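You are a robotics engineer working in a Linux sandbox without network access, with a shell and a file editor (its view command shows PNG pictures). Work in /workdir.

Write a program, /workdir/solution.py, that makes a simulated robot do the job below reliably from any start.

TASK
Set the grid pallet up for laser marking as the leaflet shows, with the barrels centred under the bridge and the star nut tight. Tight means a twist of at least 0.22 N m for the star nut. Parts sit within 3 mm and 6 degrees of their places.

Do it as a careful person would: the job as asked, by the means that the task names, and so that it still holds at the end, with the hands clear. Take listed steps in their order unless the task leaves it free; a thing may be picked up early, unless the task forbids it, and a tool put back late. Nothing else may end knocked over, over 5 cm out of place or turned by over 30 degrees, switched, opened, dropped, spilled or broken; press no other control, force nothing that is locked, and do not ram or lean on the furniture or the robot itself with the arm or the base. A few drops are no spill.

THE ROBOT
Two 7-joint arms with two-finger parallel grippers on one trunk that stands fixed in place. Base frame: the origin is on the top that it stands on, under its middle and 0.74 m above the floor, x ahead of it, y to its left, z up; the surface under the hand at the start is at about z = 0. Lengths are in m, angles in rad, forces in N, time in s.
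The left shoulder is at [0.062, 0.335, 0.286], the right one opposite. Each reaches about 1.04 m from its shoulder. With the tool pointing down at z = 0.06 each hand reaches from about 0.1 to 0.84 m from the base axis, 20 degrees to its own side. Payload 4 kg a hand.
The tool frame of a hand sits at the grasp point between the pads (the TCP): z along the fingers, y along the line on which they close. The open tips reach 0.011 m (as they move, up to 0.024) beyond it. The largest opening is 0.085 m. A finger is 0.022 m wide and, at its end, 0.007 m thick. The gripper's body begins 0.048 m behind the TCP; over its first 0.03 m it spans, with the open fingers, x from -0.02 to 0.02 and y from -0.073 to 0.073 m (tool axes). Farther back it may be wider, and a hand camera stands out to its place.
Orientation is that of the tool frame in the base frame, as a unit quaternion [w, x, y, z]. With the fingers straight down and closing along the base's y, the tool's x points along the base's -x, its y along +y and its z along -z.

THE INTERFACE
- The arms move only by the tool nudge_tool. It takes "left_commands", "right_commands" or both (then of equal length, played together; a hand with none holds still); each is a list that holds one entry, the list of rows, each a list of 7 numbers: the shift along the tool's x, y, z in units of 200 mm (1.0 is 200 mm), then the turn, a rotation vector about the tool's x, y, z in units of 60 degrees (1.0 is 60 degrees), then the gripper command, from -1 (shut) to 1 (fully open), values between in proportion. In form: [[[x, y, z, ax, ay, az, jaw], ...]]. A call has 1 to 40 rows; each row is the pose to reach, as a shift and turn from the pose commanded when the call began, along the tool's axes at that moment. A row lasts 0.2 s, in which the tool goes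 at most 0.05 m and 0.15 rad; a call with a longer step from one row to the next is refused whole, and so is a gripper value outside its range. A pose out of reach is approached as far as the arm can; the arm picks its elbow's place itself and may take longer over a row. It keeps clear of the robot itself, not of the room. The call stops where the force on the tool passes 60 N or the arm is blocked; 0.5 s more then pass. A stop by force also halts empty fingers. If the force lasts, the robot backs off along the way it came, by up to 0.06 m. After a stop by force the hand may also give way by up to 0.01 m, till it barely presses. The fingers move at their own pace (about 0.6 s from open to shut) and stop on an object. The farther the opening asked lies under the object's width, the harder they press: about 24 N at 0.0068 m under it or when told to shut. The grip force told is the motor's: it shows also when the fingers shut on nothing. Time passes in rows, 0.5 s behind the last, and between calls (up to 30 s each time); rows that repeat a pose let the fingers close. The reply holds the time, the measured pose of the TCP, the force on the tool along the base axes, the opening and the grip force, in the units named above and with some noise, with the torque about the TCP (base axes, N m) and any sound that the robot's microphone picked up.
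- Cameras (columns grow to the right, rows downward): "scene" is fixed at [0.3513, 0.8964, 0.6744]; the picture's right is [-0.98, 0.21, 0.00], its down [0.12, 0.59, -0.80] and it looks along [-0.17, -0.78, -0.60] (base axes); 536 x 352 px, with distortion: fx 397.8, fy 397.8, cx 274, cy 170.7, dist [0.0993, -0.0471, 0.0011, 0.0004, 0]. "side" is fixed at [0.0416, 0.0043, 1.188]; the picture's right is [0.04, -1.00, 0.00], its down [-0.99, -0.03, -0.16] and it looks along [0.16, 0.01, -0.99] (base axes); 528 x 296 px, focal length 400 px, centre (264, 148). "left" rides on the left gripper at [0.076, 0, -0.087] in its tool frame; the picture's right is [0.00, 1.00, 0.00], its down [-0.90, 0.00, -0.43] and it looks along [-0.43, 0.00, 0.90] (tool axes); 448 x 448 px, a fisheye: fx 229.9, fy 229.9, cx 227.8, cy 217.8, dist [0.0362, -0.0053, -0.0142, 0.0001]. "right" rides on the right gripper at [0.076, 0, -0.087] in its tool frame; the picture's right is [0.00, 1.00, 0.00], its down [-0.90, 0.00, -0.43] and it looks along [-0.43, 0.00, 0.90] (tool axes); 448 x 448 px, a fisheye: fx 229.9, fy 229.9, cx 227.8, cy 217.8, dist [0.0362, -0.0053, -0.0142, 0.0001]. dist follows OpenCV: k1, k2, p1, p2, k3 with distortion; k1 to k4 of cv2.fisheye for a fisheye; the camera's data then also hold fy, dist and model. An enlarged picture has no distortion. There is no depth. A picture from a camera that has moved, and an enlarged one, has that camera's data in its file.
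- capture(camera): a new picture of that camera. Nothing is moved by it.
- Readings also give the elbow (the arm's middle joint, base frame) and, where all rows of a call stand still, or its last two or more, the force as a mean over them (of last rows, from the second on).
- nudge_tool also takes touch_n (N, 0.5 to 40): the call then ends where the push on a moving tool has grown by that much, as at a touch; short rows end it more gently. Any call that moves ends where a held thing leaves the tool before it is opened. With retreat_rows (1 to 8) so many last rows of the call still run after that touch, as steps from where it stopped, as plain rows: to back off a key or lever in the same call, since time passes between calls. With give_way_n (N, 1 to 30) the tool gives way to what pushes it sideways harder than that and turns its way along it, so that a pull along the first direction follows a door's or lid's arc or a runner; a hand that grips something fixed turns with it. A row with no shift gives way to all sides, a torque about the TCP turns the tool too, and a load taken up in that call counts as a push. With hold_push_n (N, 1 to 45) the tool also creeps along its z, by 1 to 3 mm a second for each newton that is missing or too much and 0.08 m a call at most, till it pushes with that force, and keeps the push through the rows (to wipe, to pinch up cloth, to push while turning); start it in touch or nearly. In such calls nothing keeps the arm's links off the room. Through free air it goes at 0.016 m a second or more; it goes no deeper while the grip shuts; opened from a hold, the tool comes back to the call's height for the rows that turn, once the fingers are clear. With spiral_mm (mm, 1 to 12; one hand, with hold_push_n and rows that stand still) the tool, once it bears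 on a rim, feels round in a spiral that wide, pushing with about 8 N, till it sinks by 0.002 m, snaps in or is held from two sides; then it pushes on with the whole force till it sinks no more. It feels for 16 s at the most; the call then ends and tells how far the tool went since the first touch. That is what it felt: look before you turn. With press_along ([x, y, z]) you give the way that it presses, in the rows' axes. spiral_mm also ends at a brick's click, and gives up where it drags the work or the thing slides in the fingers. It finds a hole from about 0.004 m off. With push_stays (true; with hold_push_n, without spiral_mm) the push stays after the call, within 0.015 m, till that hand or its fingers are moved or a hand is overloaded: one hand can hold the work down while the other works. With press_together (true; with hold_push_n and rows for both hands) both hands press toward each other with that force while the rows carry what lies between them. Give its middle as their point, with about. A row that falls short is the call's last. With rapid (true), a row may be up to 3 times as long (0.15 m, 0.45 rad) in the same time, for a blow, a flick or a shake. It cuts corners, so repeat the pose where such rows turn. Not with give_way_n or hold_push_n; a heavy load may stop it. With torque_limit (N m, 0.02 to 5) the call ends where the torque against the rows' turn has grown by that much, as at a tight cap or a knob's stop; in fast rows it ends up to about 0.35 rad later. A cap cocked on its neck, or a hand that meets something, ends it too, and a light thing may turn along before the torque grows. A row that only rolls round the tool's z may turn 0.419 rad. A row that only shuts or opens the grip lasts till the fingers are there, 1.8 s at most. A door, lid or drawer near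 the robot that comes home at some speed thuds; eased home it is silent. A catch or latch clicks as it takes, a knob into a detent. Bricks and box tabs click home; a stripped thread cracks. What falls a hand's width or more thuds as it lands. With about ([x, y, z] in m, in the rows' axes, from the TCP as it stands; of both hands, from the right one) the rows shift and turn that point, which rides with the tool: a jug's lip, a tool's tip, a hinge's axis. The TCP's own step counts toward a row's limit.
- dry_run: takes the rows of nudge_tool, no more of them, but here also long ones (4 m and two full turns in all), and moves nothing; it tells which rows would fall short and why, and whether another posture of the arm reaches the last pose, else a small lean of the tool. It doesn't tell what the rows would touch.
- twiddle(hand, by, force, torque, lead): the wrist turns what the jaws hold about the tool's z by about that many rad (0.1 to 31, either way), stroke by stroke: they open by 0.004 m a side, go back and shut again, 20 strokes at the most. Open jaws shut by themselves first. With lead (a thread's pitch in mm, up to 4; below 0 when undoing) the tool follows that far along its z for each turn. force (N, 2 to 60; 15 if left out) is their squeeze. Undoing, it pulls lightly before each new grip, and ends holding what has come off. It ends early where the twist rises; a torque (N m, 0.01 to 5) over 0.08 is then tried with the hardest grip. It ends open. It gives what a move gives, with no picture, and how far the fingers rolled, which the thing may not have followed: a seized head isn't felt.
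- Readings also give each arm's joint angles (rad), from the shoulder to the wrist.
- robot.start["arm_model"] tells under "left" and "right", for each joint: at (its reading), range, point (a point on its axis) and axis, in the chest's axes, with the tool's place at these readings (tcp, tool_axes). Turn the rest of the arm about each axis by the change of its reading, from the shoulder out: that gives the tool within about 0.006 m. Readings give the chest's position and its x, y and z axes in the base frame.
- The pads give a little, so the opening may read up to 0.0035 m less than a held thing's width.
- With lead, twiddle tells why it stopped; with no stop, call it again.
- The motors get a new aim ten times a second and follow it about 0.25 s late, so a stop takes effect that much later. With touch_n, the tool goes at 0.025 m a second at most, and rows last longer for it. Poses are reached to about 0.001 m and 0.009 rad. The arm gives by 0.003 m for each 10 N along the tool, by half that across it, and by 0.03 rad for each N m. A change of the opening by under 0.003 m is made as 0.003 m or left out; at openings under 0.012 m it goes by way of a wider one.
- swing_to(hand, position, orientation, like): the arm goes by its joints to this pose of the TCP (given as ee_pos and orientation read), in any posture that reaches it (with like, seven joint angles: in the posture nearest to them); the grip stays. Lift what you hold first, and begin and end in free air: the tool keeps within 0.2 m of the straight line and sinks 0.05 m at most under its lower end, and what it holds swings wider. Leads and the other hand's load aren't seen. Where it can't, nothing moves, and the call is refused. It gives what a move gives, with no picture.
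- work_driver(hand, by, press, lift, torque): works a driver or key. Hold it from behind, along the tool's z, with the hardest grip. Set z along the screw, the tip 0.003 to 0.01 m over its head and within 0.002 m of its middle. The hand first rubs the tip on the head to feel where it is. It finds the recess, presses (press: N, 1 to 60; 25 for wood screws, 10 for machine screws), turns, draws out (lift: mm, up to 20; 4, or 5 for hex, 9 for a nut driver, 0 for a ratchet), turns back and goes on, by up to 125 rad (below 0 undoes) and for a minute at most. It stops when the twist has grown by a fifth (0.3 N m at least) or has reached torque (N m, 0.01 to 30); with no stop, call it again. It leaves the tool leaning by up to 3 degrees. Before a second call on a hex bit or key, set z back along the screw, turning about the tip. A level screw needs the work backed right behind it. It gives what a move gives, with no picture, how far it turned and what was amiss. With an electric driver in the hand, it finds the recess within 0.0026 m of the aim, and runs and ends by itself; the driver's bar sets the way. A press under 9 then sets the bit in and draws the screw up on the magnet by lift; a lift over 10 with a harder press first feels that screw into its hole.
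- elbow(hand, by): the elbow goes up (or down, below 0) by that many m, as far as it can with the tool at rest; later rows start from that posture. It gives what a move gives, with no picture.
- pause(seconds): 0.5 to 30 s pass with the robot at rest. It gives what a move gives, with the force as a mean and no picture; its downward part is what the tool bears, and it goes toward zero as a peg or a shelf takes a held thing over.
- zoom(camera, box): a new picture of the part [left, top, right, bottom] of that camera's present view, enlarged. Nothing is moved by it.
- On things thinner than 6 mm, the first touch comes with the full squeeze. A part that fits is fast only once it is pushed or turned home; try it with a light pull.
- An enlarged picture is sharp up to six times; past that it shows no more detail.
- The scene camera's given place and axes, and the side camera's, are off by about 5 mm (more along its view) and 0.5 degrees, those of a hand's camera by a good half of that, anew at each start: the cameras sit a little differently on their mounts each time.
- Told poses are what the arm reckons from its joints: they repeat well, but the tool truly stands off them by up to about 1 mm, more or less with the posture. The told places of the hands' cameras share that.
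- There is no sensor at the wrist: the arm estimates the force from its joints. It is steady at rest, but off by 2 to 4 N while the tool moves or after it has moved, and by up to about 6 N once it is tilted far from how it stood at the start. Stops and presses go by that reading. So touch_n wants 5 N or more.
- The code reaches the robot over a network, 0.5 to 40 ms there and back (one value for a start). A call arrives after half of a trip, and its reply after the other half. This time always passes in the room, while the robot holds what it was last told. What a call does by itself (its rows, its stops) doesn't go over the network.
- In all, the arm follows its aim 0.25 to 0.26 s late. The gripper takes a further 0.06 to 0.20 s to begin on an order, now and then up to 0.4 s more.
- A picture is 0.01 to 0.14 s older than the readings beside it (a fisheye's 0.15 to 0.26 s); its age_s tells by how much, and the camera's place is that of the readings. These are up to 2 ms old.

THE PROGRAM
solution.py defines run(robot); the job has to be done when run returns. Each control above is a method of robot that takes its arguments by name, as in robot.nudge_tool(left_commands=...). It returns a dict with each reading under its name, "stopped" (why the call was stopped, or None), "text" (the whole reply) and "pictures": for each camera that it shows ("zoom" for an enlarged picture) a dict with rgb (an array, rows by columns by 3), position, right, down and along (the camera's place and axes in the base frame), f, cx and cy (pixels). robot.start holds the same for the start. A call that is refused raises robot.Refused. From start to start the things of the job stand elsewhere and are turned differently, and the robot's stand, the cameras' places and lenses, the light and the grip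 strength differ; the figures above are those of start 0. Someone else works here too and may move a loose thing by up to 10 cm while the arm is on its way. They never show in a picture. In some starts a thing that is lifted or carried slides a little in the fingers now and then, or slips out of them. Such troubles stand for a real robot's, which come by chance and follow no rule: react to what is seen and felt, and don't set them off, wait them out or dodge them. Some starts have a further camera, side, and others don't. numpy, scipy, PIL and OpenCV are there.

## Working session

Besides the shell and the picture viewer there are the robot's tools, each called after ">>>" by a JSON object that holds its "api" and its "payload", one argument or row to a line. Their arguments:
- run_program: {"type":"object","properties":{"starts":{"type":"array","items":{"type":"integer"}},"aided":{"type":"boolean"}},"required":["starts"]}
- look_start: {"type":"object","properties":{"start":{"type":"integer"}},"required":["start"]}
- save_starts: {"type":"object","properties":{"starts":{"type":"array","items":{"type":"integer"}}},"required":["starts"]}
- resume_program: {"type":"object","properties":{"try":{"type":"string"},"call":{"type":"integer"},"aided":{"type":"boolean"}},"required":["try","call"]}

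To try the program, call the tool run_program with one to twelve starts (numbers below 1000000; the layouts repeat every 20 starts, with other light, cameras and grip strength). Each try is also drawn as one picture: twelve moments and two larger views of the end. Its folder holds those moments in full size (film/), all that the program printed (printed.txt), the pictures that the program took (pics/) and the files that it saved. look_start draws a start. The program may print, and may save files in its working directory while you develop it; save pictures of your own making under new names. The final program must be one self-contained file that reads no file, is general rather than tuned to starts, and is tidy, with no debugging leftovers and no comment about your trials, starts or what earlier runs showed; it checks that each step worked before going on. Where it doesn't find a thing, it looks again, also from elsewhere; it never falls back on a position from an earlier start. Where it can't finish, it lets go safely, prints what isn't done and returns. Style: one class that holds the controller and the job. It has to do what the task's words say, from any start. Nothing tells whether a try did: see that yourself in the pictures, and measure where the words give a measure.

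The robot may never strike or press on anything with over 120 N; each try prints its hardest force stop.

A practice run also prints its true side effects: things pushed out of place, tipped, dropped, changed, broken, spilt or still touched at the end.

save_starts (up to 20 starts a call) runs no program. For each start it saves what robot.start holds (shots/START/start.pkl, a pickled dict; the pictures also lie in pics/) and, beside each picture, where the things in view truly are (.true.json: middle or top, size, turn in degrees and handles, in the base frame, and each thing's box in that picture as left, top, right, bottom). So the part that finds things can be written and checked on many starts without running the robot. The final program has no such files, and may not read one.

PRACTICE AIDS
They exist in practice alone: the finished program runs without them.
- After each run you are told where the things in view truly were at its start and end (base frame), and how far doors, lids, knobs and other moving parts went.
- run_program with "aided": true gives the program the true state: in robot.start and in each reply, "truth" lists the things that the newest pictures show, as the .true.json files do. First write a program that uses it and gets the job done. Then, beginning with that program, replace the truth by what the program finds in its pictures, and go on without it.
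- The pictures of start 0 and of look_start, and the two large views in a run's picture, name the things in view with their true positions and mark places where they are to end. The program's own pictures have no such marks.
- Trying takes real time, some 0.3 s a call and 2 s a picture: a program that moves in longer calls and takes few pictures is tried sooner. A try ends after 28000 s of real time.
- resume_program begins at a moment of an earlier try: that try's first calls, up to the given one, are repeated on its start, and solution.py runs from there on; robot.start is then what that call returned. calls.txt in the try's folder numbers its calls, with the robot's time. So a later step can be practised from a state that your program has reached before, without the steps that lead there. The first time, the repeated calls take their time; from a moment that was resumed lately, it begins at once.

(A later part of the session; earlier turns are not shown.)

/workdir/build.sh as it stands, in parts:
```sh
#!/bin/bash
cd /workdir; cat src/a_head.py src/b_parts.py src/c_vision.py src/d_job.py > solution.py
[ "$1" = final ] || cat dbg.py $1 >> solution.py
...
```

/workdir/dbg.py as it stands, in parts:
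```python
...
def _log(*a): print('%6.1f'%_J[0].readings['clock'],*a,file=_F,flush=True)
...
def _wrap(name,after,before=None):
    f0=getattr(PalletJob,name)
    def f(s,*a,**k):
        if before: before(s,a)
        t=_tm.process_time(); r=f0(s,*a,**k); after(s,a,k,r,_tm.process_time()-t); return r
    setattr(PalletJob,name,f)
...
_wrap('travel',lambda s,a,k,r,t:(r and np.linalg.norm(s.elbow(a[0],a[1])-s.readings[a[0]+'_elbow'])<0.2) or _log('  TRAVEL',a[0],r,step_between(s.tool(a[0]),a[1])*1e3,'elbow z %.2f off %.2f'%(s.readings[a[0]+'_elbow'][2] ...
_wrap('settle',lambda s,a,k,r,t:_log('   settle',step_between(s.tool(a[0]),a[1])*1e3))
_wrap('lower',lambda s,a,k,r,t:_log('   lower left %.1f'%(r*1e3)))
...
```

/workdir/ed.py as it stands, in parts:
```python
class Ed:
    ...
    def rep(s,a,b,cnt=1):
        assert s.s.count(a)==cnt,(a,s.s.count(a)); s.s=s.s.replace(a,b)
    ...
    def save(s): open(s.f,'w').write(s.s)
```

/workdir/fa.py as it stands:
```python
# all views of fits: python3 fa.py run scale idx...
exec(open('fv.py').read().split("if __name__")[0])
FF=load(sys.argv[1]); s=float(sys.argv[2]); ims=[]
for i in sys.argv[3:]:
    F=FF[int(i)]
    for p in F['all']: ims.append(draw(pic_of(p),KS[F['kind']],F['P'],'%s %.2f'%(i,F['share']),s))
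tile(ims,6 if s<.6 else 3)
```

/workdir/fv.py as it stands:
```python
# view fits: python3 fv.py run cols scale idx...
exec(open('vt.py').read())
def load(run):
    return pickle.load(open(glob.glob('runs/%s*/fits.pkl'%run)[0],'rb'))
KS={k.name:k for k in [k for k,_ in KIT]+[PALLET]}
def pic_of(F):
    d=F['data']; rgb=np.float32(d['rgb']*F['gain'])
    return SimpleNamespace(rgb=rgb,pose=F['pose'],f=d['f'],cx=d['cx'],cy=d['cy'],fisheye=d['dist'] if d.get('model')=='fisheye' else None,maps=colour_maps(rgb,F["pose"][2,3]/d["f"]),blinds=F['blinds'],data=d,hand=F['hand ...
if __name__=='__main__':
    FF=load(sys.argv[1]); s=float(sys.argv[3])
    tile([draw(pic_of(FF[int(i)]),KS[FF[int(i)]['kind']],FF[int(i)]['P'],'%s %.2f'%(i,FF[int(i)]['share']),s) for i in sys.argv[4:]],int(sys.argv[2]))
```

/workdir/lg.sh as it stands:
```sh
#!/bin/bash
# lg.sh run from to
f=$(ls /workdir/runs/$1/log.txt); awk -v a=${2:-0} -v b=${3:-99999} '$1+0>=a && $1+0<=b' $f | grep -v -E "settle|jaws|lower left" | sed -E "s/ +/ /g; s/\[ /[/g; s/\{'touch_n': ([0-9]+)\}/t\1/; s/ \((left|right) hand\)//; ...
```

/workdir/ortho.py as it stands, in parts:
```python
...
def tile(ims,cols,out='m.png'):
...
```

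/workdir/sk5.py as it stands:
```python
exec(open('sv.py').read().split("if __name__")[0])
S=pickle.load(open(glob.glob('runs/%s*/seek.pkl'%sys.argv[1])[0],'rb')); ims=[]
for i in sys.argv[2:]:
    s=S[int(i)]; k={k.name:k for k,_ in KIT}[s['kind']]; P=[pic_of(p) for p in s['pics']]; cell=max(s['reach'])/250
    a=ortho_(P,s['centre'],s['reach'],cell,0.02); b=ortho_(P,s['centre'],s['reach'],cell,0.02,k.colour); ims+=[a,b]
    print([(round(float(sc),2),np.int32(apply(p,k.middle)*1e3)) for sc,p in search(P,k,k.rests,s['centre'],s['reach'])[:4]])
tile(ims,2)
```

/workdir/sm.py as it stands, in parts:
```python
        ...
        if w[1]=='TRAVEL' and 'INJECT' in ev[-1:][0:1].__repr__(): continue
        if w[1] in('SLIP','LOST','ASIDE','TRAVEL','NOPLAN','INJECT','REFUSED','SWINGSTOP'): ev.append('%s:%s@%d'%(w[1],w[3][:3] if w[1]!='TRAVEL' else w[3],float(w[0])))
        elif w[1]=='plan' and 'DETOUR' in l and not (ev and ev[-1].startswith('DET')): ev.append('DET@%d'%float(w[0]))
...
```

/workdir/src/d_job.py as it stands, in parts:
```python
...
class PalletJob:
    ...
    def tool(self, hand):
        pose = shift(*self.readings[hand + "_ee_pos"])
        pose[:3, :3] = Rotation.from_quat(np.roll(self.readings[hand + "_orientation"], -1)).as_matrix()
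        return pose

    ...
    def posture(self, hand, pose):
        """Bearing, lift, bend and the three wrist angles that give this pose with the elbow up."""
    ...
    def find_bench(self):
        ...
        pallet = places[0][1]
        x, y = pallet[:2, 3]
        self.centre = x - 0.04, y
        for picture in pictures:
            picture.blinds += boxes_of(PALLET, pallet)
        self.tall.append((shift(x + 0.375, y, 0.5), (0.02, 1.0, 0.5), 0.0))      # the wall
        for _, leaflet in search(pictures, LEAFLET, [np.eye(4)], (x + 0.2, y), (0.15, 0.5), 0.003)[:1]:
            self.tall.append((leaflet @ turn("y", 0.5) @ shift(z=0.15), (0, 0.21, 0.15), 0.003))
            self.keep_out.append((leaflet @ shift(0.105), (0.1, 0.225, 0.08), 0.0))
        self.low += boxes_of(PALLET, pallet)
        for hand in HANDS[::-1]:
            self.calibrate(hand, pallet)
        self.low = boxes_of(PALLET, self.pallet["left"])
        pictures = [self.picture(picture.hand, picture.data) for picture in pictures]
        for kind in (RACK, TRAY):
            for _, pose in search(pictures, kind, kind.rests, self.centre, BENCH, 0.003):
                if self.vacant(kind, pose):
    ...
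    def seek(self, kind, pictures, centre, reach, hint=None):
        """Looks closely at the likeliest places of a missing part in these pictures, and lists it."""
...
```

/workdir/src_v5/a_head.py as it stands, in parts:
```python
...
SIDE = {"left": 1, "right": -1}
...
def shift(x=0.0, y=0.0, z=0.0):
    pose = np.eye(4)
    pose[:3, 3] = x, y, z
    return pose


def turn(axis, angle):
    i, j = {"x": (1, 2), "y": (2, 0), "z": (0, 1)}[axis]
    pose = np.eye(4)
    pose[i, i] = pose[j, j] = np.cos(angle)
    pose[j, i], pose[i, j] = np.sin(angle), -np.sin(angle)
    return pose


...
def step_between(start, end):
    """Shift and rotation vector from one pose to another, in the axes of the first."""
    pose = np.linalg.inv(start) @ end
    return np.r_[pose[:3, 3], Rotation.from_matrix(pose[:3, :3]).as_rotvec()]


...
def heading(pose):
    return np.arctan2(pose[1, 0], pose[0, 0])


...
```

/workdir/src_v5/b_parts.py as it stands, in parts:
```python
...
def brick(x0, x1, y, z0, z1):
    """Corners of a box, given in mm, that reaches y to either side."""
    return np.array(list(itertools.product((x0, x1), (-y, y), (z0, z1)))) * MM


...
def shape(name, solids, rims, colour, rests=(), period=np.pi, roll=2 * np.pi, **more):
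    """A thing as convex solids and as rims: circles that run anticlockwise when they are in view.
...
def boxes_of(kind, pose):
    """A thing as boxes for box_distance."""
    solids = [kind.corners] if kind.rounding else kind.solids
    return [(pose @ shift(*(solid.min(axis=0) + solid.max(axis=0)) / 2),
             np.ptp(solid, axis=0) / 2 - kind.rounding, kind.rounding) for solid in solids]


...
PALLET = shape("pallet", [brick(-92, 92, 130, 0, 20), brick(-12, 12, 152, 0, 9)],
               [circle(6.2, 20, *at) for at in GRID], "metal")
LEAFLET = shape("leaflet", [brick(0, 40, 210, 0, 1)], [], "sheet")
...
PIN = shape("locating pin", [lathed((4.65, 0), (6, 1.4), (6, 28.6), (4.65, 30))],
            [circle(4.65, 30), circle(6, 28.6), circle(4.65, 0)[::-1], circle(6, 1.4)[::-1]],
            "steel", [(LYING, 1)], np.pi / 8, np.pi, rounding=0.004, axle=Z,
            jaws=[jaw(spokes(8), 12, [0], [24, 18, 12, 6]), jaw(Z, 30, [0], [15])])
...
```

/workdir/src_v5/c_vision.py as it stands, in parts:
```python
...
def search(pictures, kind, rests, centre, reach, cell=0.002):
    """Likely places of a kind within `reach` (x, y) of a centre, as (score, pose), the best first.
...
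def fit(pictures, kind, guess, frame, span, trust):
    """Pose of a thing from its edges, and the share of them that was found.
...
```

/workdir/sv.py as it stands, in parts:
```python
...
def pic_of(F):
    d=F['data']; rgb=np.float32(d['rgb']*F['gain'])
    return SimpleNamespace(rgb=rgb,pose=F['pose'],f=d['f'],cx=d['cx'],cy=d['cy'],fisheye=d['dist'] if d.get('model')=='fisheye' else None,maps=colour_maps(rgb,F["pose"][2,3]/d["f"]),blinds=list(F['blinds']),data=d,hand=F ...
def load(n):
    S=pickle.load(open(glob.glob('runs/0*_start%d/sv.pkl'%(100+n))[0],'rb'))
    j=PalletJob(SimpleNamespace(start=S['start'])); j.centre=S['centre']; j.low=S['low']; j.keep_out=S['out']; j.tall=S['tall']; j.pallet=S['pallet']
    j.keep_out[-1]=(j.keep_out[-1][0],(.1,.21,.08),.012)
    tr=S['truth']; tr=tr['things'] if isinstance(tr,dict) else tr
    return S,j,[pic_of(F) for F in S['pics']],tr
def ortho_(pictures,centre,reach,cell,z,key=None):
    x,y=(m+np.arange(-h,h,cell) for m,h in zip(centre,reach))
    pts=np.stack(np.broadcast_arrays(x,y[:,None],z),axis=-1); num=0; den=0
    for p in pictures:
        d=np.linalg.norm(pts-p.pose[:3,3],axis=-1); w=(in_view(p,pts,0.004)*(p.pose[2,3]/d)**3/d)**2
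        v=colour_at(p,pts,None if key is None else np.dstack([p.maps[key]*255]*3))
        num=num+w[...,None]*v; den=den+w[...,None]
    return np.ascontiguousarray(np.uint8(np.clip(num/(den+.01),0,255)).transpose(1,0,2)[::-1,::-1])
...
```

```bash
cd /workdir && python3 fa.py 029_start231 0.8 42 61 >/dev/null 2>&1; cp m.png m1.png; python3 sk5.py 029_start231 0 1 2 3 2>&1 | tail; ./lg.sh 029_start231 0 900 | grep -E "SEEK|sought|LOST|PUT|plan|nudge t8" | cut -c1-150
```

```text
[(0.83, array([ 705, -593,   15], dtype=int32)), (0.73, array([ 513, -391,    6], dtype=int32)), (0.69, array([ 703, -573,   15], dtype=int32)), (0.66, array([ 513, -365,    6], dtype=int32))]
[(0.81, array([ 400, -246,   15], dtype=int32)), (0.78, array([ 362, -224,   15], dtype=int32)), (0.75, array([ 512, -392,    6], dtype=int32)), (0.75, array([ 356, -222,    6], dtype=int32))]
[(0.76, array([ 403, -191,   15], dtype=int32)), (0.74, array([ 363, -229,   15], dtype=int32)), (0.7, array([ 361, -229,    6], dtype=int32)), (0.68, array([ 387, -299,   15], dtype=int32))]
[(0.8, array([ 265, -551,   15], dtype=int32)), (0.8, array([ 275, -545,    6], dtype=int32)), (0.8, array([ 275, -597,    6], dtype=int32)), (0.77, array([ 313, -597,    6], dtype=int32))]
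 100.8 plan locating pin FINAL cost 0.4 left lean -0.00>-0.00 w 12 open 32 grip [0. 0. 42.] q7 -1.0 0.2 cpu 0.5
 108.1 plan locating pin FINAL cost 0.3 left lean -0.00>0.00 w 12 open 32 grip [0. 0. 42.] q7 -1.0 0.2 cpu 0.4
 110.4 nudge t8 -> [412. -25.3 42.4] F [-1.4, 1.0, 3.1] w 31.6 
 135.3 PUT locating pin tries 2
 135.3 plan locating pin FINAL cost 0.8 right lean -0.00>-0.00 w 12 open 32 grip [-0. 0. 42.] q7 1.9 -0.7 cpu 1.2
 150.2 plan locating pin FINAL cost 0.5 right lean -0.00>-0.00 w 12 open 32 grip [-0. 0. 42.] q7 1.9 -0.7 cpu 0.5
 152.6 nudge t8 -> [314.2 -8. 42.2] F [-0.6, -0.1, 1.9] w 31.6 
 176.9 PUT locating pin tries 2
 176.9 plan locating pin FINAL cost 0.7 left lean -0.00>-0.00 w 12 open 32 grip [-0. 0. 42.] q7 -0.9 0.0 cpu 0.3
 189.5 plan locating pin FINAL cost 0.2 left lean -0.00>0.00 w 12 open 32 grip [0. -0. 42.] q7 -0.9 0.0 cpu 0.3
 191.6 nudge t8 -> [90.1 -84.2 42. ] F [0.3, 0.2, 2.0] w 32.5 
 212.7 PUT locating pin tries 2
 212.7 plan locating pin FINAL cost 3.5 right lean 0.60>0.60 w 12 open 32 grip [-0. -10.2 44. ] q7 1.0 -0.1 cpu 1.0
 226.4 LOST locating pin at [655. -420. 15.]
 241.7 SEEK#0 locating pin truth []
 295.4 sought pi[513 -391 6]T1 bl[499 148 14] ne[113 190 13] ta[293
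 295.4 plan locating pin DETOUR [525.7 -500.1] cost 23.0 right lean -0.25>0.14 w 30 open 50 grip [-22.1 -4.3 15. ] q7 -0.5 0.0 cpu 2.0
 309.6 LOST locating pin at [513. -382.8 6. ]
 327.5 SEEK#1 locating pin truth []
 427.1 sought pi[512 -364 6]T1 bl[499 148 14] ne[113 190 13] ta[293
 427.1 plan locating pin DETOUR [213.9 -208.3] cost 8.3 left lean -0.97>-0.18 w 30 open 50 grip [-18. -21.2 15. ] q7 -1.7 -0.2 cpu 2.1
 450.7 plan locating pin DETOUR [213.9 -208.3] cost 10.1 left lean -0.97>-0.18 w 30 open 50 grip [-18. -21.2 15. ] q7 -1.7 -0.2 cpu 2.1
 455.5 nudge t8 -> row 8: TOUCH [495.2 -364.5 28.9] F [-2.3, -1.2, 1.6] w 50.5 
 458.9 LOST locating pin at [517.3 -363.6 6. ]
 485.7 SEEK#2 locating pin truth []
 582.0 sought bl[499 148 14] ne[113 190 13] ta[293 -453 15] nu[429 -
 630.1 SEEK#3 locating pin truth []
 672.3 sought pi[474 -128 14] bl[499 148 14] ne[113 190 13] ta[293 -
 672.3 plan locating pin FINAL cost 1.6 right lean -0.00>0.00 w 12 open 32 grip [-0. 0. 44.] q7 -2.5 -0.1 cpu 1.0
 684.1 plan locating pin FINAL cost 1.6 right lean -0.00>0.00 w 12 open 32 grip [-0. 0. 44.] q7 -2.5 -0.1 cpu 1.4
 688.2 nudge t8 -> [474.3 -128.3 43.8] F [1.3, -0.8, 0.5] w 31.9 
 711.8 PUT locating pin tries 6
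 711.8 plan vee block FINAL cost 1.2 left lean -0.00>-0.00 w 40 open 60 grip [0. 0. 29.2] q7 -0.3 0.5 cpu 0.2
 722.5 plan vee block FINAL cost 0.8 left lean -0.00>0.00 w 40 open 60 grip [0. -0. 29.2] q7 -0.3 0.5 cpu 0.1
 724.4 nudge t8 -> [498.6 148.5 29.6] F [-1.3, -1.5, 3.7] w 60.5 
 757.6 PUT vee block tries 2
 757.6 plan plate nest FINAL cost 1.8 right lean -0.12>-0.12 w 38 open 57 grip [-2. 0. 28.6] q7 0.0 2.4 cpu 0.1
 773.6 plan plate nest FINAL cost 1.2 right lean -0.12>-0.12 w 38 open 57 grip [-2. -0. 28.6] q7 0.0 2.4 cpu 0.1
 775.5 nudge t8 -> row 8: TOUCH [108.1 189. 45.2] F [0.5, -1.2, 2.2] w 58.9 
 778.8 LOST plate nest at [108.5 191.1 13.5]
 794.9 SEEK#4 plate nest truth []
 809.1 sought ne[130 137 13] ta[293 -453 15] nu[429 -473 12] ba[29
 809.1 plan plate nest FINAL cost 1.0 right lean -0.00>-0.00 w 38 open 57 grip [0. 0. 27.5] q7 -0.1 -1.0 cpu 0.0
 826.0 plan plate nest FINAL cost 0.8 right lean -0.00>-0.00 w 38 open 57 grip [0. 0. 27.5] q7 -0.1 -1.0 cpu 0.0
 828.6 nudge t8 -> [130.7 136.8 27.9] F [1.5, 1.0, 1.7] w 58.3 
 839.2 LOST plate nest at [311.4 -179. 33.2]
 864.2 SEEK#5 plate nest truth []
 887.9 sought ne[186 94 13] ta[293 -453 15] nu[429 -473 12] ba[29
 887.9 plan plate nest FINAL cost 1.0 right lean -0.00>-0.00 w 38 open 57 grip [0. 0. 27.5] q7 -0.2 -1.0 cpu 0.1
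```

View /workdir/m1.png

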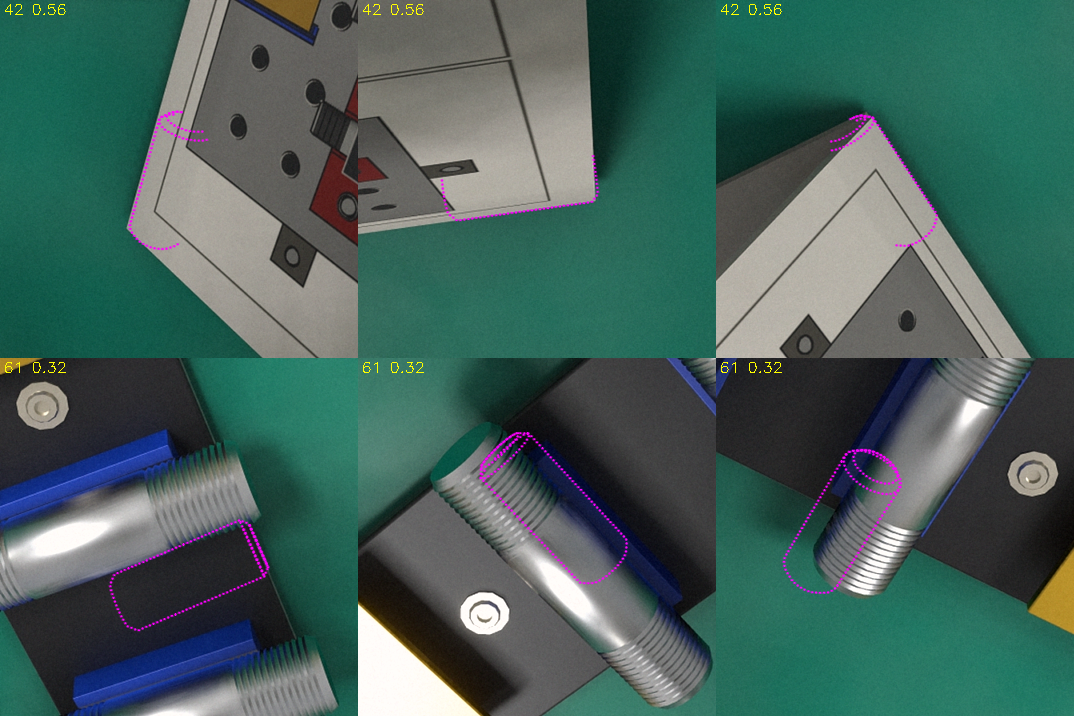

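View /workdir/m.png

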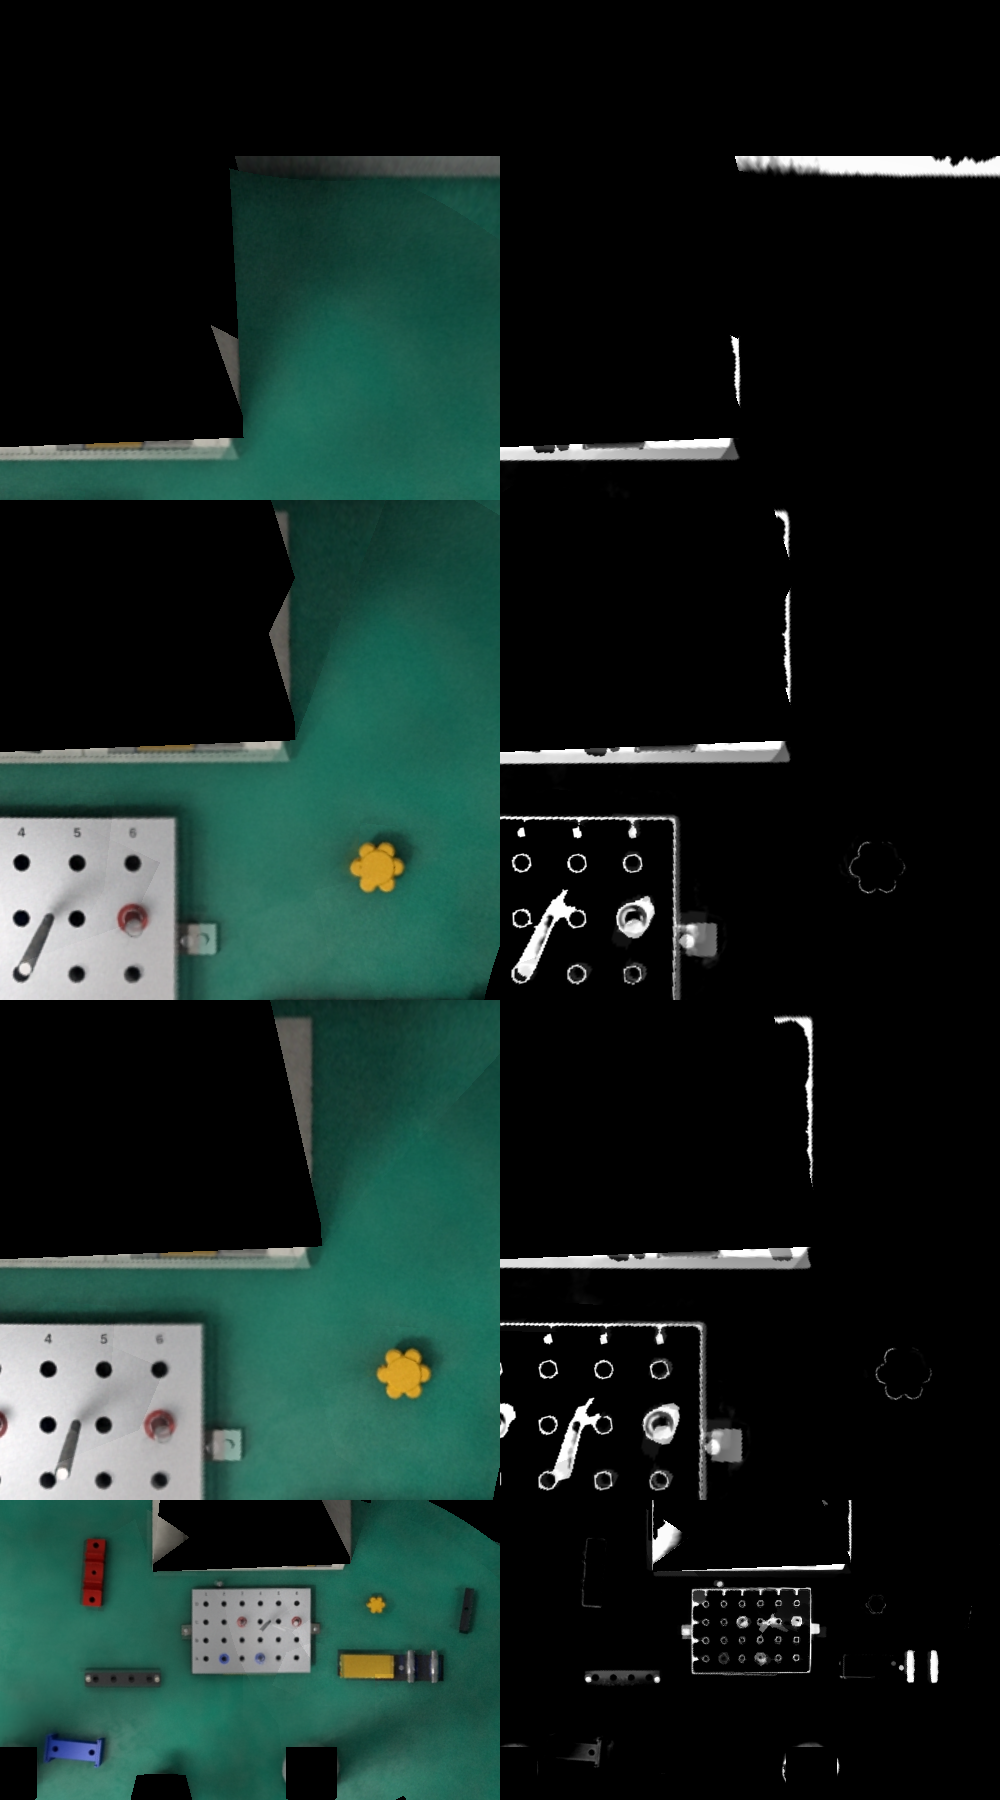

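```bash
cd /workdir && cat > lf.py <<'E'
exec(open('sv.py').read().split("if __name__")[0])
for n in range(20):
    S,j,pics,tr=load(n)
    t=[t for t in tr if t['name']=='leaflet']
    if not t: print(n,'no leaflet'); continue
    t=t[0]; x,y=j.pallet['left'][:2,3]
    for p in pics: p.blinds=p.blinds[:5]+j.tall[:5]+boxes_of(PALLET,j.pallet['left'])
    L=search(pics,LEAFLET,[np.eye(4)],(x+.2,y),(.15,.5),.003)[0][1]
    T=shift(*t['centre'])@turn('z',np.radians(t['yaw']+90))
    print(n,np.round(t['size'],3),t['yaw'],t['tilt'],'est in true frame',np.round(step_between(T,L)*1e3,1)[[0,1,2,5]],'foot-pallet',np.round(L[:2,3]-(x,y),3))
S=pickle.load(open('runs/029_start231/seek.pkl','rb'))[0]
for b in S['out']: print(np.round(b[0][:3,3]*1e3),np.round(np.degrees(heading(b[0])),1),np.round(b[1],3),b[2])
E
python3 lf.py
```

```text
0 [0.42 0.19 0.27] -92.0 0 est in true frame [ -95.1    4.7 -133.    -5.1] foot-pallet [ 0.14 -0.02]
1 [0.42 0.19 0.27] -84.0 0 est in true frame [ -96.4    0.1 -133.    -4.7] foot-pallet [0.14 0.01]
2 [0.42 0.19 0.27] -92.0 0 est in true frame [ -96.1    4.4 -133.    -5.1] foot-pallet [ 0.15 -0.02]
3 [0.42 0.19 0.27] -87.0 0 est in true frame [ -95.2   -0.8 -133.   -12.4] foot-pallet [ 0.13 -0.04]
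4 [0.42 0.19 0.27] -89.0 0 est in true frame [-100.8    1.1 -133.   -17.5] foot-pallet [0.09 0.09]
5 [0.42 0.19 0.27] -91.0 0 est in true frame [ -95.9    5.3 -133.   -22.5] foot-pallet [ 0.15 -0.05]
6 [0.42 0.19 0.27] -90.0 0 est in true frame [ -94.5    0.8 -133.     0. ] foot-pallet [ 0.15 -0.03]
7 [0.42 0.19 0.27] -102.0 0 est in true frame [ -97.2    2.7 -133.   -10.6] foot-pallet [ 0.12 -0.04]
8 [0.42 0.19 0.27] -92.0 0 est in true frame [ -95.6   -0.7 -133.    -5.1] foot-pallet [ 0.13 -0.08]
9 [0.42 0.19 0.27] -92.0 0 est in true frame [ -99.3   -2.5 -133.   -45.1] foot-pallet [0.1  0.07]
10 [0.42 0.19 0.27] -86.0 0 est in true frame [ -94.4   -1.2 -133.    -9.8] foot-pallet [ 0.15 -0.07]
11 [0.42 0.19 0.27] -89.0 0 est in true frame [ -96.    -1.2 -133.     2.5] foot-pallet [0.13 0.  ]
12 [0.42 0.19 0.27] -92.0 0 est in true frame [ -94.8    1.7 -133.    14.9] foot-pallet [ 0.15 -0.01]
13 [0.42 0.19 0.27] -90.0 0 est in true frame [ -94.7    3.6 -133.     0. ] foot-pallet [ 0.11 -0.12]
14 [0.42 0.19 0.27] -88.0 0 est in true frame [ -94.6   -1.  -133.   -14.9] foot-pallet [ 0.11 -0.17]
15 [0.42 0.19 0.27] -91.0 0 est in true frame [ -95.3    2.4 -133.    17.5] foot-pallet [ 0.15 -0.06]
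16 [0.42 0.19 0.27] -90.0 0 est in true frame [ -94.8   -1.8 -133.     0. ] foot-pallet [ 0.15 -0.03]
17 [0.42 0.19 0.27] -92.0 0 est in true frame [ -95.4    3.4 -133.    -5.1] foot-pallet [ 0.12 -0.01]
18 [0.42 0.19 0.27] -90.0 0 est in true frame [ -94.6    5.4 -133.     0. ] foot-pallet [ 0.16 -0.01]
19 [0.42 0.19 0.27] -92.0 0 est in true frame [ -95.    -0.2 -133.    -5.1] foot-pallet [ 0.15 -0.09]
[ 60. 330. 143.] 0.0 [0.   0.   0.14] 0.064
[  60. -330.  143.] 0.0 [0.   0.   0.14] 0.064
[ 613. -195.    0.] 2.3 [0.1  0.23 0.08] 0.0
[265.  87.  10.] -90.0 [0.09 0.01 0.01] 0.0
[ 292. -504.    6.] -90.0 [0.11 0.03 0.  ] 0.0
[ 0.  0. 25.] 0.0 [0.   0.   0.03] 0.05
[-80.   0. 410.] 0.0 [0.   0.   0.33] 0.025
[-12.   0.  85.] 0.0 [0.09 0.03 0.01] 0.0
[ 60. 330. 143.] 0.0 [0.   0.   0.14] 0.052
[  60. -330.  143.] 0.0 [0.   0.   0.14] 0.052
[ 746. -194.  500.] 0.0 [0.02 1.   0.5 ] 0.0
[ 580. -196.  132.] 2.3 [0.   0.21 0.15] 0.003
```

```bash
cd /workdir && cat > lf2.py <<'E'
exec(open('sv.py').read().split("if __name__")[0])
FOOT=shape("foot",[brick(0,0.2,205,0,0.2)],[],"sheet")
for n in range(20):
    S,j,pics,tr=load(n)
    t=[t for t in tr if t['name']=='leaflet'][0]; x,y=j.pallet['left'][:2,3]
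    for p in pics: p.blinds=p.blinds[:5]+j.tall[:5]+boxes_of(PALLET,j.pallet['left'])
    L=search(pics,LEAFLET,[np.eye(4)],(x+.2,y),(.15,.5),.003)[0][1]
    T=shift(*t['centre'])@turn('z',np.radians(t['yaw']+90))
    t0=time.time()
    L2,sh=fit(pics,FOOT,L,L,(0.006,0,0,0,0,0.05),(0.01,0.0001,0.0001,0.001,0.001,0.1))
    L3,sh3=fit(pics,LEAFLET,L,L,(0.006,0,0,0,0,0.05),(0.01,0.0001,0.0001,0.001,0.001,0.1))
    print(n,*[np.round(step_between(T,l)*1e3,1)[[0,5]] for l in (L,L2,L3)],'%.2f %.2f'%(sh,sh3),'%.1f'%(time.time()-t0))
E
python3 lf2.py
```

```text
0 [-95.1  -5.1] [-95.7  -6.3] [-95.6  -5.8] 0.79 0.57 1.3
1 [-96.4  -4.7] [-96.7  -7.6] [-96.6  -6.4] 0.71 0.54 1.2
2 [-96.1  -5.1] [-97.7   2.7] [-97.5   2.6] 0.79 0.51 1.2
3 [-95.2 -12.4] [-95.5   9.1] [-95.3   9.4] 0.72 0.49 1.1
4 [-100.8  -17.5] [-100.1  -22.2] [-99.9 -21.4] 0.59 0.47 1.1
5 [-95.9 -22.5] [-96.3  -8. ] [-96.2  -8.3] 0.82 0.54 1.1
6 [-94.5   0. ] [-95.9   0.8] [-95.7   1.4] 0.80 0.58 1.1
7 [-97.2 -10.6] [-98.  -12.6] [-97.8 -12.5] 0.71 0.49 1.1
8 [-95.6  -5.1] [-95.7  -6.8] [-95.8  -4.3] 0.71 0.51 1.1
9 [-99.3 -45.1] [-98.9 -18.5] [-104.9  -55.9] 0.59 0.38 1.0
10 [-94.4  -9.8] [-96.   -7.5] [-95.9  -6.1] 0.81 0.58 1.1
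11 [-96.    2.5] [-97.5  -5.1] [-97.4  -4.9] 0.71 0.44 1.1
12 [-94.8  14.9] [-96.2   3.8] [-96.    4.6] 0.78 0.51 1.1
13 [-94.7   0. ] [-102.6   49.9] [-97.6   9. ] 0.49 0.49 1.1
14 [-94.6 -14.9] [-96.3   3.6] [-96.2   3.3] 0.57 0.38 1.0
15 [-95.3  17.5] [-95.    3.5] [-94.8   2.9] 0.72 0.53 1.2
16 [-94.8   0. ] [-95.6  -2.4] [-95.4  -0. ] 0.80 0.57 1.2
17 [-95.4  -5.1] [-97.5  -5.5] [-97.5  -4.6] 0.71 0.53 1.2
18 [-94.6   0. ] [-96.7   6.6] [-96.5   6.7] 0.78 0.55 1.2
19 [-95.   -5.1] [-96.6  -2.2] [-96.5  -0.9] 0.77 0.51 1.1
```

```bash
cd /workdir && cat > sk9.py <<'E'
exec(open('sv.py').read().split("if __name__")[0])
S=pickle.load(open(glob.glob('runs/029_start231/seek.pkl')[0],'rb')); ims=[]
for i,extra in ((3,0),(3,1),(0,1),(1,1)):
    s=S[i]; k=PIN; P=[pic_of(p) for p in s['pics']]; cell=max(s['reach'])/300
    L=s['out'][2][0]@shift(-0.105)
    if extra:
        for p in P: p.blinds.append((L@shift(0.19)@turn("y",-0.173)@shift(z=0.133),(0,0.21,0.133),0.003))
    a=ortho_(P,s['centre'],s['reach'],cell,0.02); b=ortho_(P,s['centre'],s['reach'],cell,0.02,k.colour); ims+=[a,b]
tile(ims,2)
E
python3 sk9.py
```

```text
(no output)
```

View /workdir/m.png

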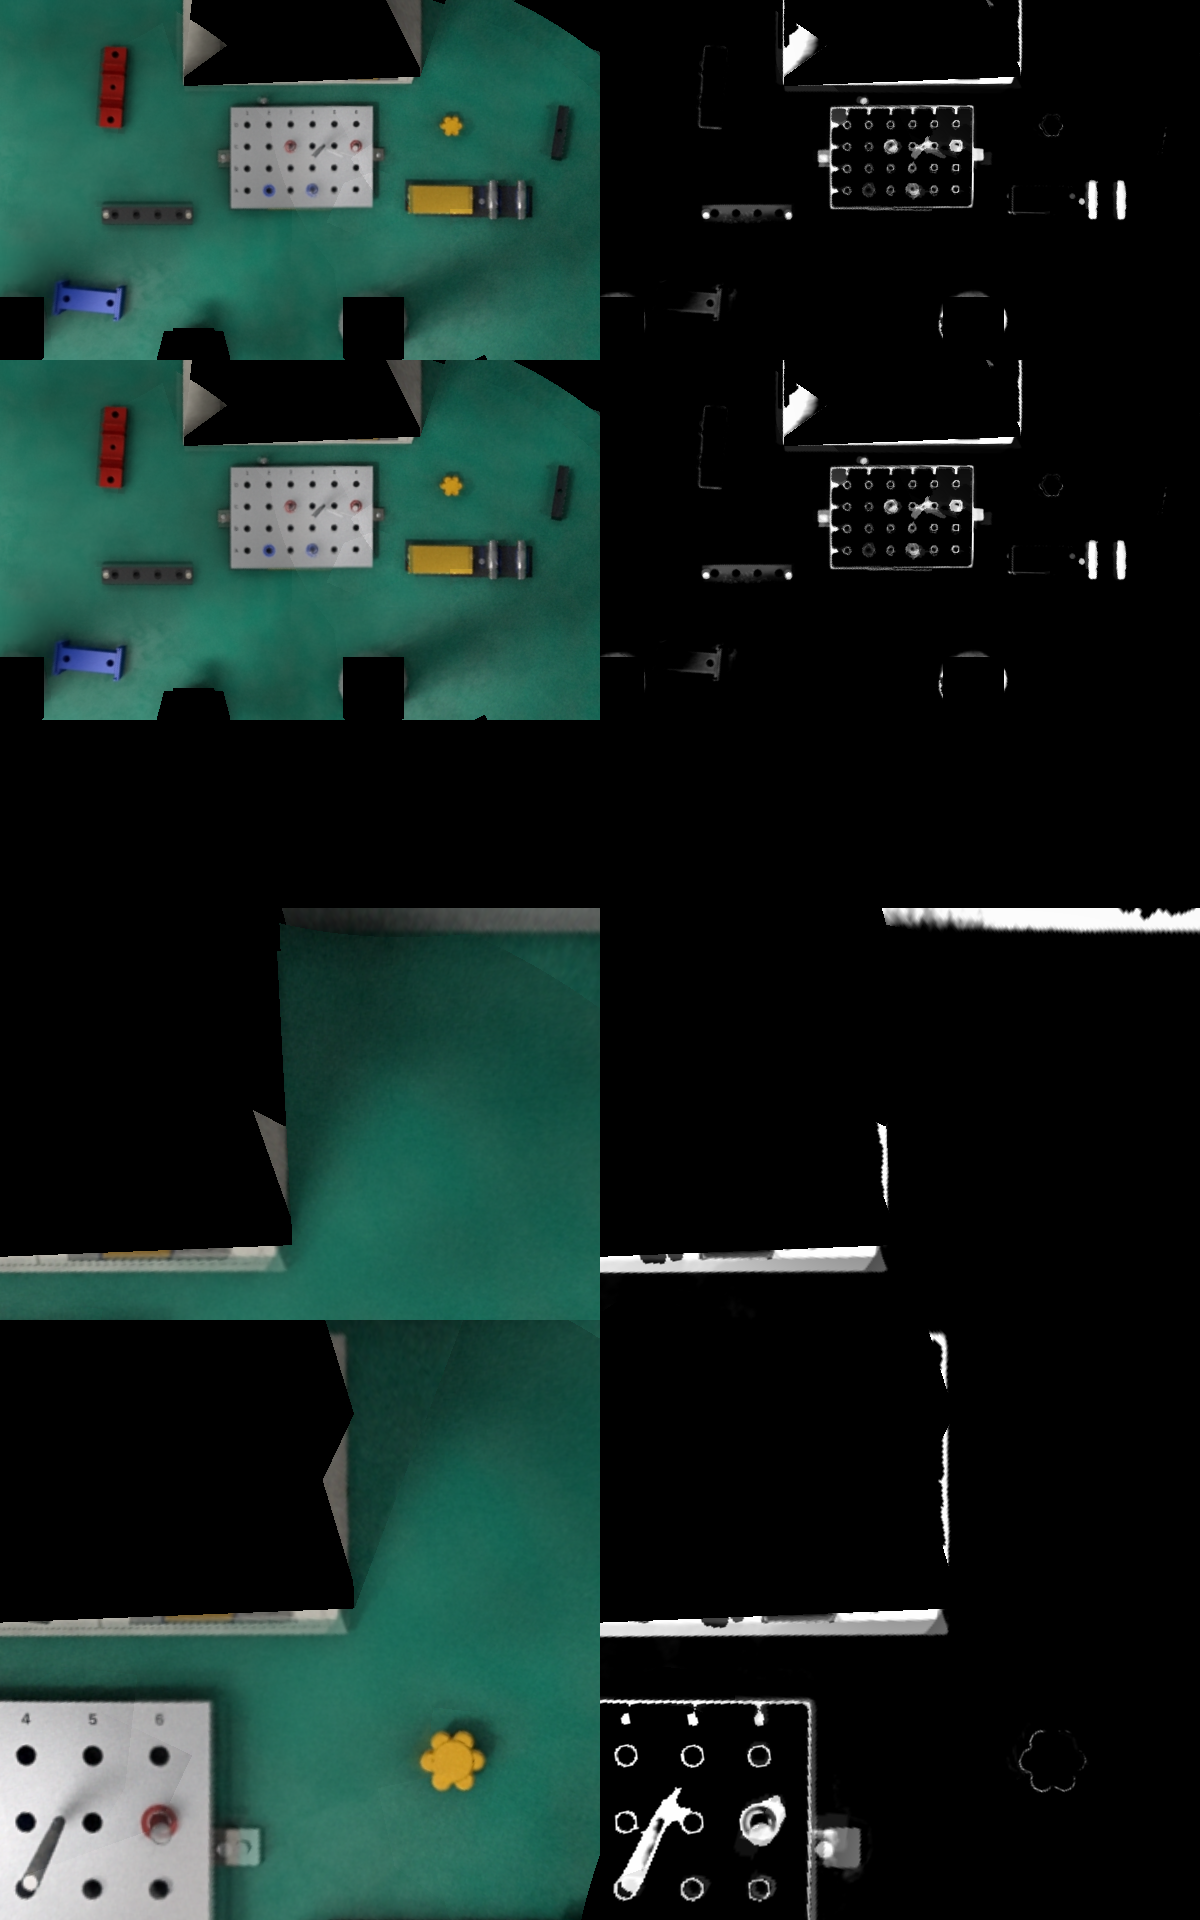

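```bash
cd /workdir && python3 - <<'E'
from ed import Ed
e=Ed('src/d_job.py')
e.rep("(0.1, 0.225, 0.08)","(0.1, 0.232, 0.08)")
e.save()
e=Ed('dbg.py')
e.rep("_wrap('settle',","_wrap('travel',lambda s,a,k,r,t:_log('   Q',a[0],s.readings[a[0]+'_joint angles'][:3],'model %.2f %.2f'%tuple(s.posture(a[0],s.tool(a[0]))[:2]*(-SIDE[a[0]],1))))\n_wrap('swing',lambda s,a,k,r,t:_log('UNWIND',a[0],r,s.readings[a[0]+'_joint angles'][:3]),lambda s,a:_log('   before',s.readings[a[0]+'_joint angles'][:3]))\n_wrap('settle',")
e.save()
e=Ed('sm.py')
e.rep("'REFUSED','SWINGSTOP')","'REFUSED','SWINGSTOP') or w[1]=='UNWIND' and float(w[0])>30")
e.save()
E
sed -i 's/settle|jaws|lower left/settle|jaws|lower left| Q /' lg.sh; ./build.sh
```

```text
1559 solution.py
```

>>> {"api": "run_program", "payload": {
  "starts": [227,231,207,47]
}}

```text
start 227: the program ran to its end; ended at 1290 s after 774 calls; force stops 0; side effects: none; picture: runs/032_start227/film.png
truly, at the start (base frame, m): locating pin middle [0.309, 0.173, 0.015], turned 19.0 degrees; locating pin middle [0.137, 0.354, 0.015], turned 156.0 degrees; locating pin middle [0.334, 0.264, 0.015], turned 72.0 degrees; locating pin middle [0.259, 0.153, 0.015], turned -112.0 degrees; sensor barrel middle [0.29, -0.347, 0.018], turned -90.0 degrees; sensor barrel middle [0.29, -0.399, 0.018], turned -90.0 degrees; plate nest middle [0.39, 0.321, 0.013], turned 88.0 degrees; vee block middle [0.555, 0.308, 0.014], turned -80.0 degrees; blank tag middle [0.29, -0.253, 0.016], turned -90.0 degrees; clamp bridge middle [0.454, -0.431, 0.01], turned -13.0 degrees; star nut middle [0.179, -0.264, 0.013], turned 17.0 degrees; leaflet middle [0.583, -0.064, 0.133], turned -102.0 degrees
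truly, at the end (base frame, m): sensor barrel middle [0.39, -0.01, 0.053], turned -90.0 degrees; sensor barrel middle [0.391, -0.07, 0.053], turned -90.0 degrees; plate nest middle [0.31, 0.02, 0.033], turned 90.0 degrees; vee block middle [0.389, -0.04, 0.034], turned 90.0 degrees; blank tag middle [0.31, 0.021, 0.044], turned 90.0 degrees; clamp bridge middle [0.161, -0.062, 0.047], turned -180.0 degrees; star nut middle [0.179, -0.264, 0.013], turned 17.0 degrees
Not done: the clamp bridge could not be put in its place. Still to be set up: clamp bridge, star nut.

start 231: the program ran to its end; ended at 1008 s after 494 calls; force stops 0; side effects: none; picture: runs/032_start231/film.png
truly, at the start (base frame, m): locating pin middle [0.314, -0.008, 0.015], turned -30.0 degrees; locating pin middle [0.474, -0.129, 0.015], turned -158.0 degrees; locating pin middle [0.413, -0.026, 0.015], turned 75.0 degrees; locating pin middle [0.09, -0.085, 0.015], turned -83.0 degrees; sensor barrel middle [0.29, -0.547, 0.018], turned -90.0 degrees; sensor barrel middle [0.29, -0.599, 0.018], turned -90.0 degrees; plate nest middle [0.108, 0.19, 0.013], turned -95.0 degrees; vee block middle [0.5, 0.147, 0.014], turned -4.0 degrees; blank tag middle [0.29, -0.453, 0.016], turned -90.0 degrees; clamp bridge middle [0.417, -0.67, 0.01], turned 171.0 degrees; star nut middle [0.427, -0.474, 0.013], turned -89.0 degrees; leaflet middle [0.599, -0.195, 0.133], turned -89.0 degrees
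truly, at the end (base frame, m): locating pin middle [0.39, -0.3, 0.023], turned 139.0 degrees; sensor barrel middle [0.39, -0.21, 0.052], turned -90.0 degrees; sensor barrel middle [0.39, -0.27, 0.052], turned -90.0 degrees; plate nest middle [0.31, -0.18, 0.033], turned 89.0 degrees; vee block middle [0.389, -0.24, 0.034], turned -90.0 degrees; blank tag middle [0.31, -0.179, 0.044], turned 89.0 degrees; clamp bridge middle [0.39, -0.24, 0.061], turned 90.0 degrees; star nut middle [0.39, -0.24, 0.083], turned 100.0 degrees

start 207: the program ran to its end; ended at 1171 s after 563 calls; force stops 0; side effects: none; picture: runs/032_start207/film.png
truly, at the start (base frame, m): locating pin middle [0.309, 0.173, 0.015], turned 19.0 degrees; locating pin middle [0.137, 0.354, 0.015], turned 156.0 degrees; locating pin middle [0.334, 0.264, 0.015], turned 72.0 degrees; locating pin middle [0.259, 0.153, 0.015], turned -112.0 degrees; sensor barrel middle [0.29, -0.347, 0.018], turned -90.0 degrees; sensor barrel middle [0.29, -0.399, 0.018], turned -90.0 degrees; plate nest middle [0.39, 0.321, 0.013], turned 88.0 degrees; vee block middle [0.555, 0.308, 0.014], turned -80.0 degrees; blank tag middle [0.29, -0.253, 0.016], turned -90.0 degrees; clamp bridge middle [0.455, -0.431, 0.01], turned -13.0 degrees; star nut middle [0.179, -0.264, 0.013], turned 17.0 degrees; leaflet middle [0.583, -0.064, 0.133], turned -102.0 degrees
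truly, at the end (base frame, m): locating pin middle [0.31, 0.06, 0.023], turned -80.0 degrees; locating pin middle [0.31, -0.02, 0.023], turned -125.0 degrees; sensor barrel middle [0.39, -0.011, 0.052], turned -90.0 degrees; sensor barrel middle [0.39, -0.071, 0.052], turned -90.0 degrees; plate nest middle [0.31, 0.021, 0.033], turned 90.0 degrees; vee block middle [0.39, -0.041, 0.034], turned 90.0 degrees; blank tag middle [0.31, 0.021, 0.044], turned 90.0 degrees; clamp bridge middle [0.39, -0.04, 0.061], turned 90.0 degrees; star nut middle [0.39, -0.04, 0.083], turned 163.0 degrees

start 47: the program ran to its end; ended at 733 s after 344 calls; force stops 0; side effects: none; picture: runs/032_start47/film.png
truly, at the start (base frame, m): locating pin middle [0.309, 0.173, 0.015], turned 19.0 degrees; locating pin middle [0.137, 0.354, 0.015], turned 156.0 degrees; locating pin middle [0.334, 0.264, 0.015], turned 72.0 degrees; locating pin middle [0.259, 0.153, 0.015], turned -112.0 degrees; sensor barrel middle [0.29, -0.347, 0.018], turned -90.0 degrees; sensor barrel middle [0.29, -0.399, 0.018], turned -90.0 degrees; plate nest middle [0.39, 0.321, 0.013], turned 88.0 degrees; vee block middle [0.555, 0.308, 0.014], turned -80.0 degrees; blank tag middle [0.29, -0.253, 0.016], turned -90.0 degrees; clamp bridge middle [0.454, -0.431, 0.01], turned -13.0 degrees; star nut middle [0.179, -0.264, 0.013], turned 17.0 degrees; leaflet middle [0.583, -0.064, 0.133], turned -102.0 degrees
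truly, at the end (base frame, m): locating pin middle [0.39, 0.02, 0.023], turned 121.0 degrees; locating pin middle [0.31, 0.06, 0.023], turned -125.0 degrees; locating pin middle [0.31, -0.02, 0.023], turned 83.0 degrees; locating pin middle [0.39, -0.1, 0.023], turned -168.0 degrees; sensor barrel middle [0.389, -0.011, 0.052], turned -90.0 degrees; sensor barrel middle [0.389, -0.071, 0.052], turned -90.0 degrees; plate nest middle [0.311, 0.02, 0.033], turned 90.0 degrees; vee block middle [0.389, -0.041, 0.034], turned 90.0 degrees; blank tag middle [0.31, 0.02, 0.044], turned -90.0 degrees; clamp bridge middle [0.39, -0.04, 0.061], turned 90.0 degrees; star nut middle [0.39, -0.04, 0.083], turned 162.0 degrees
```

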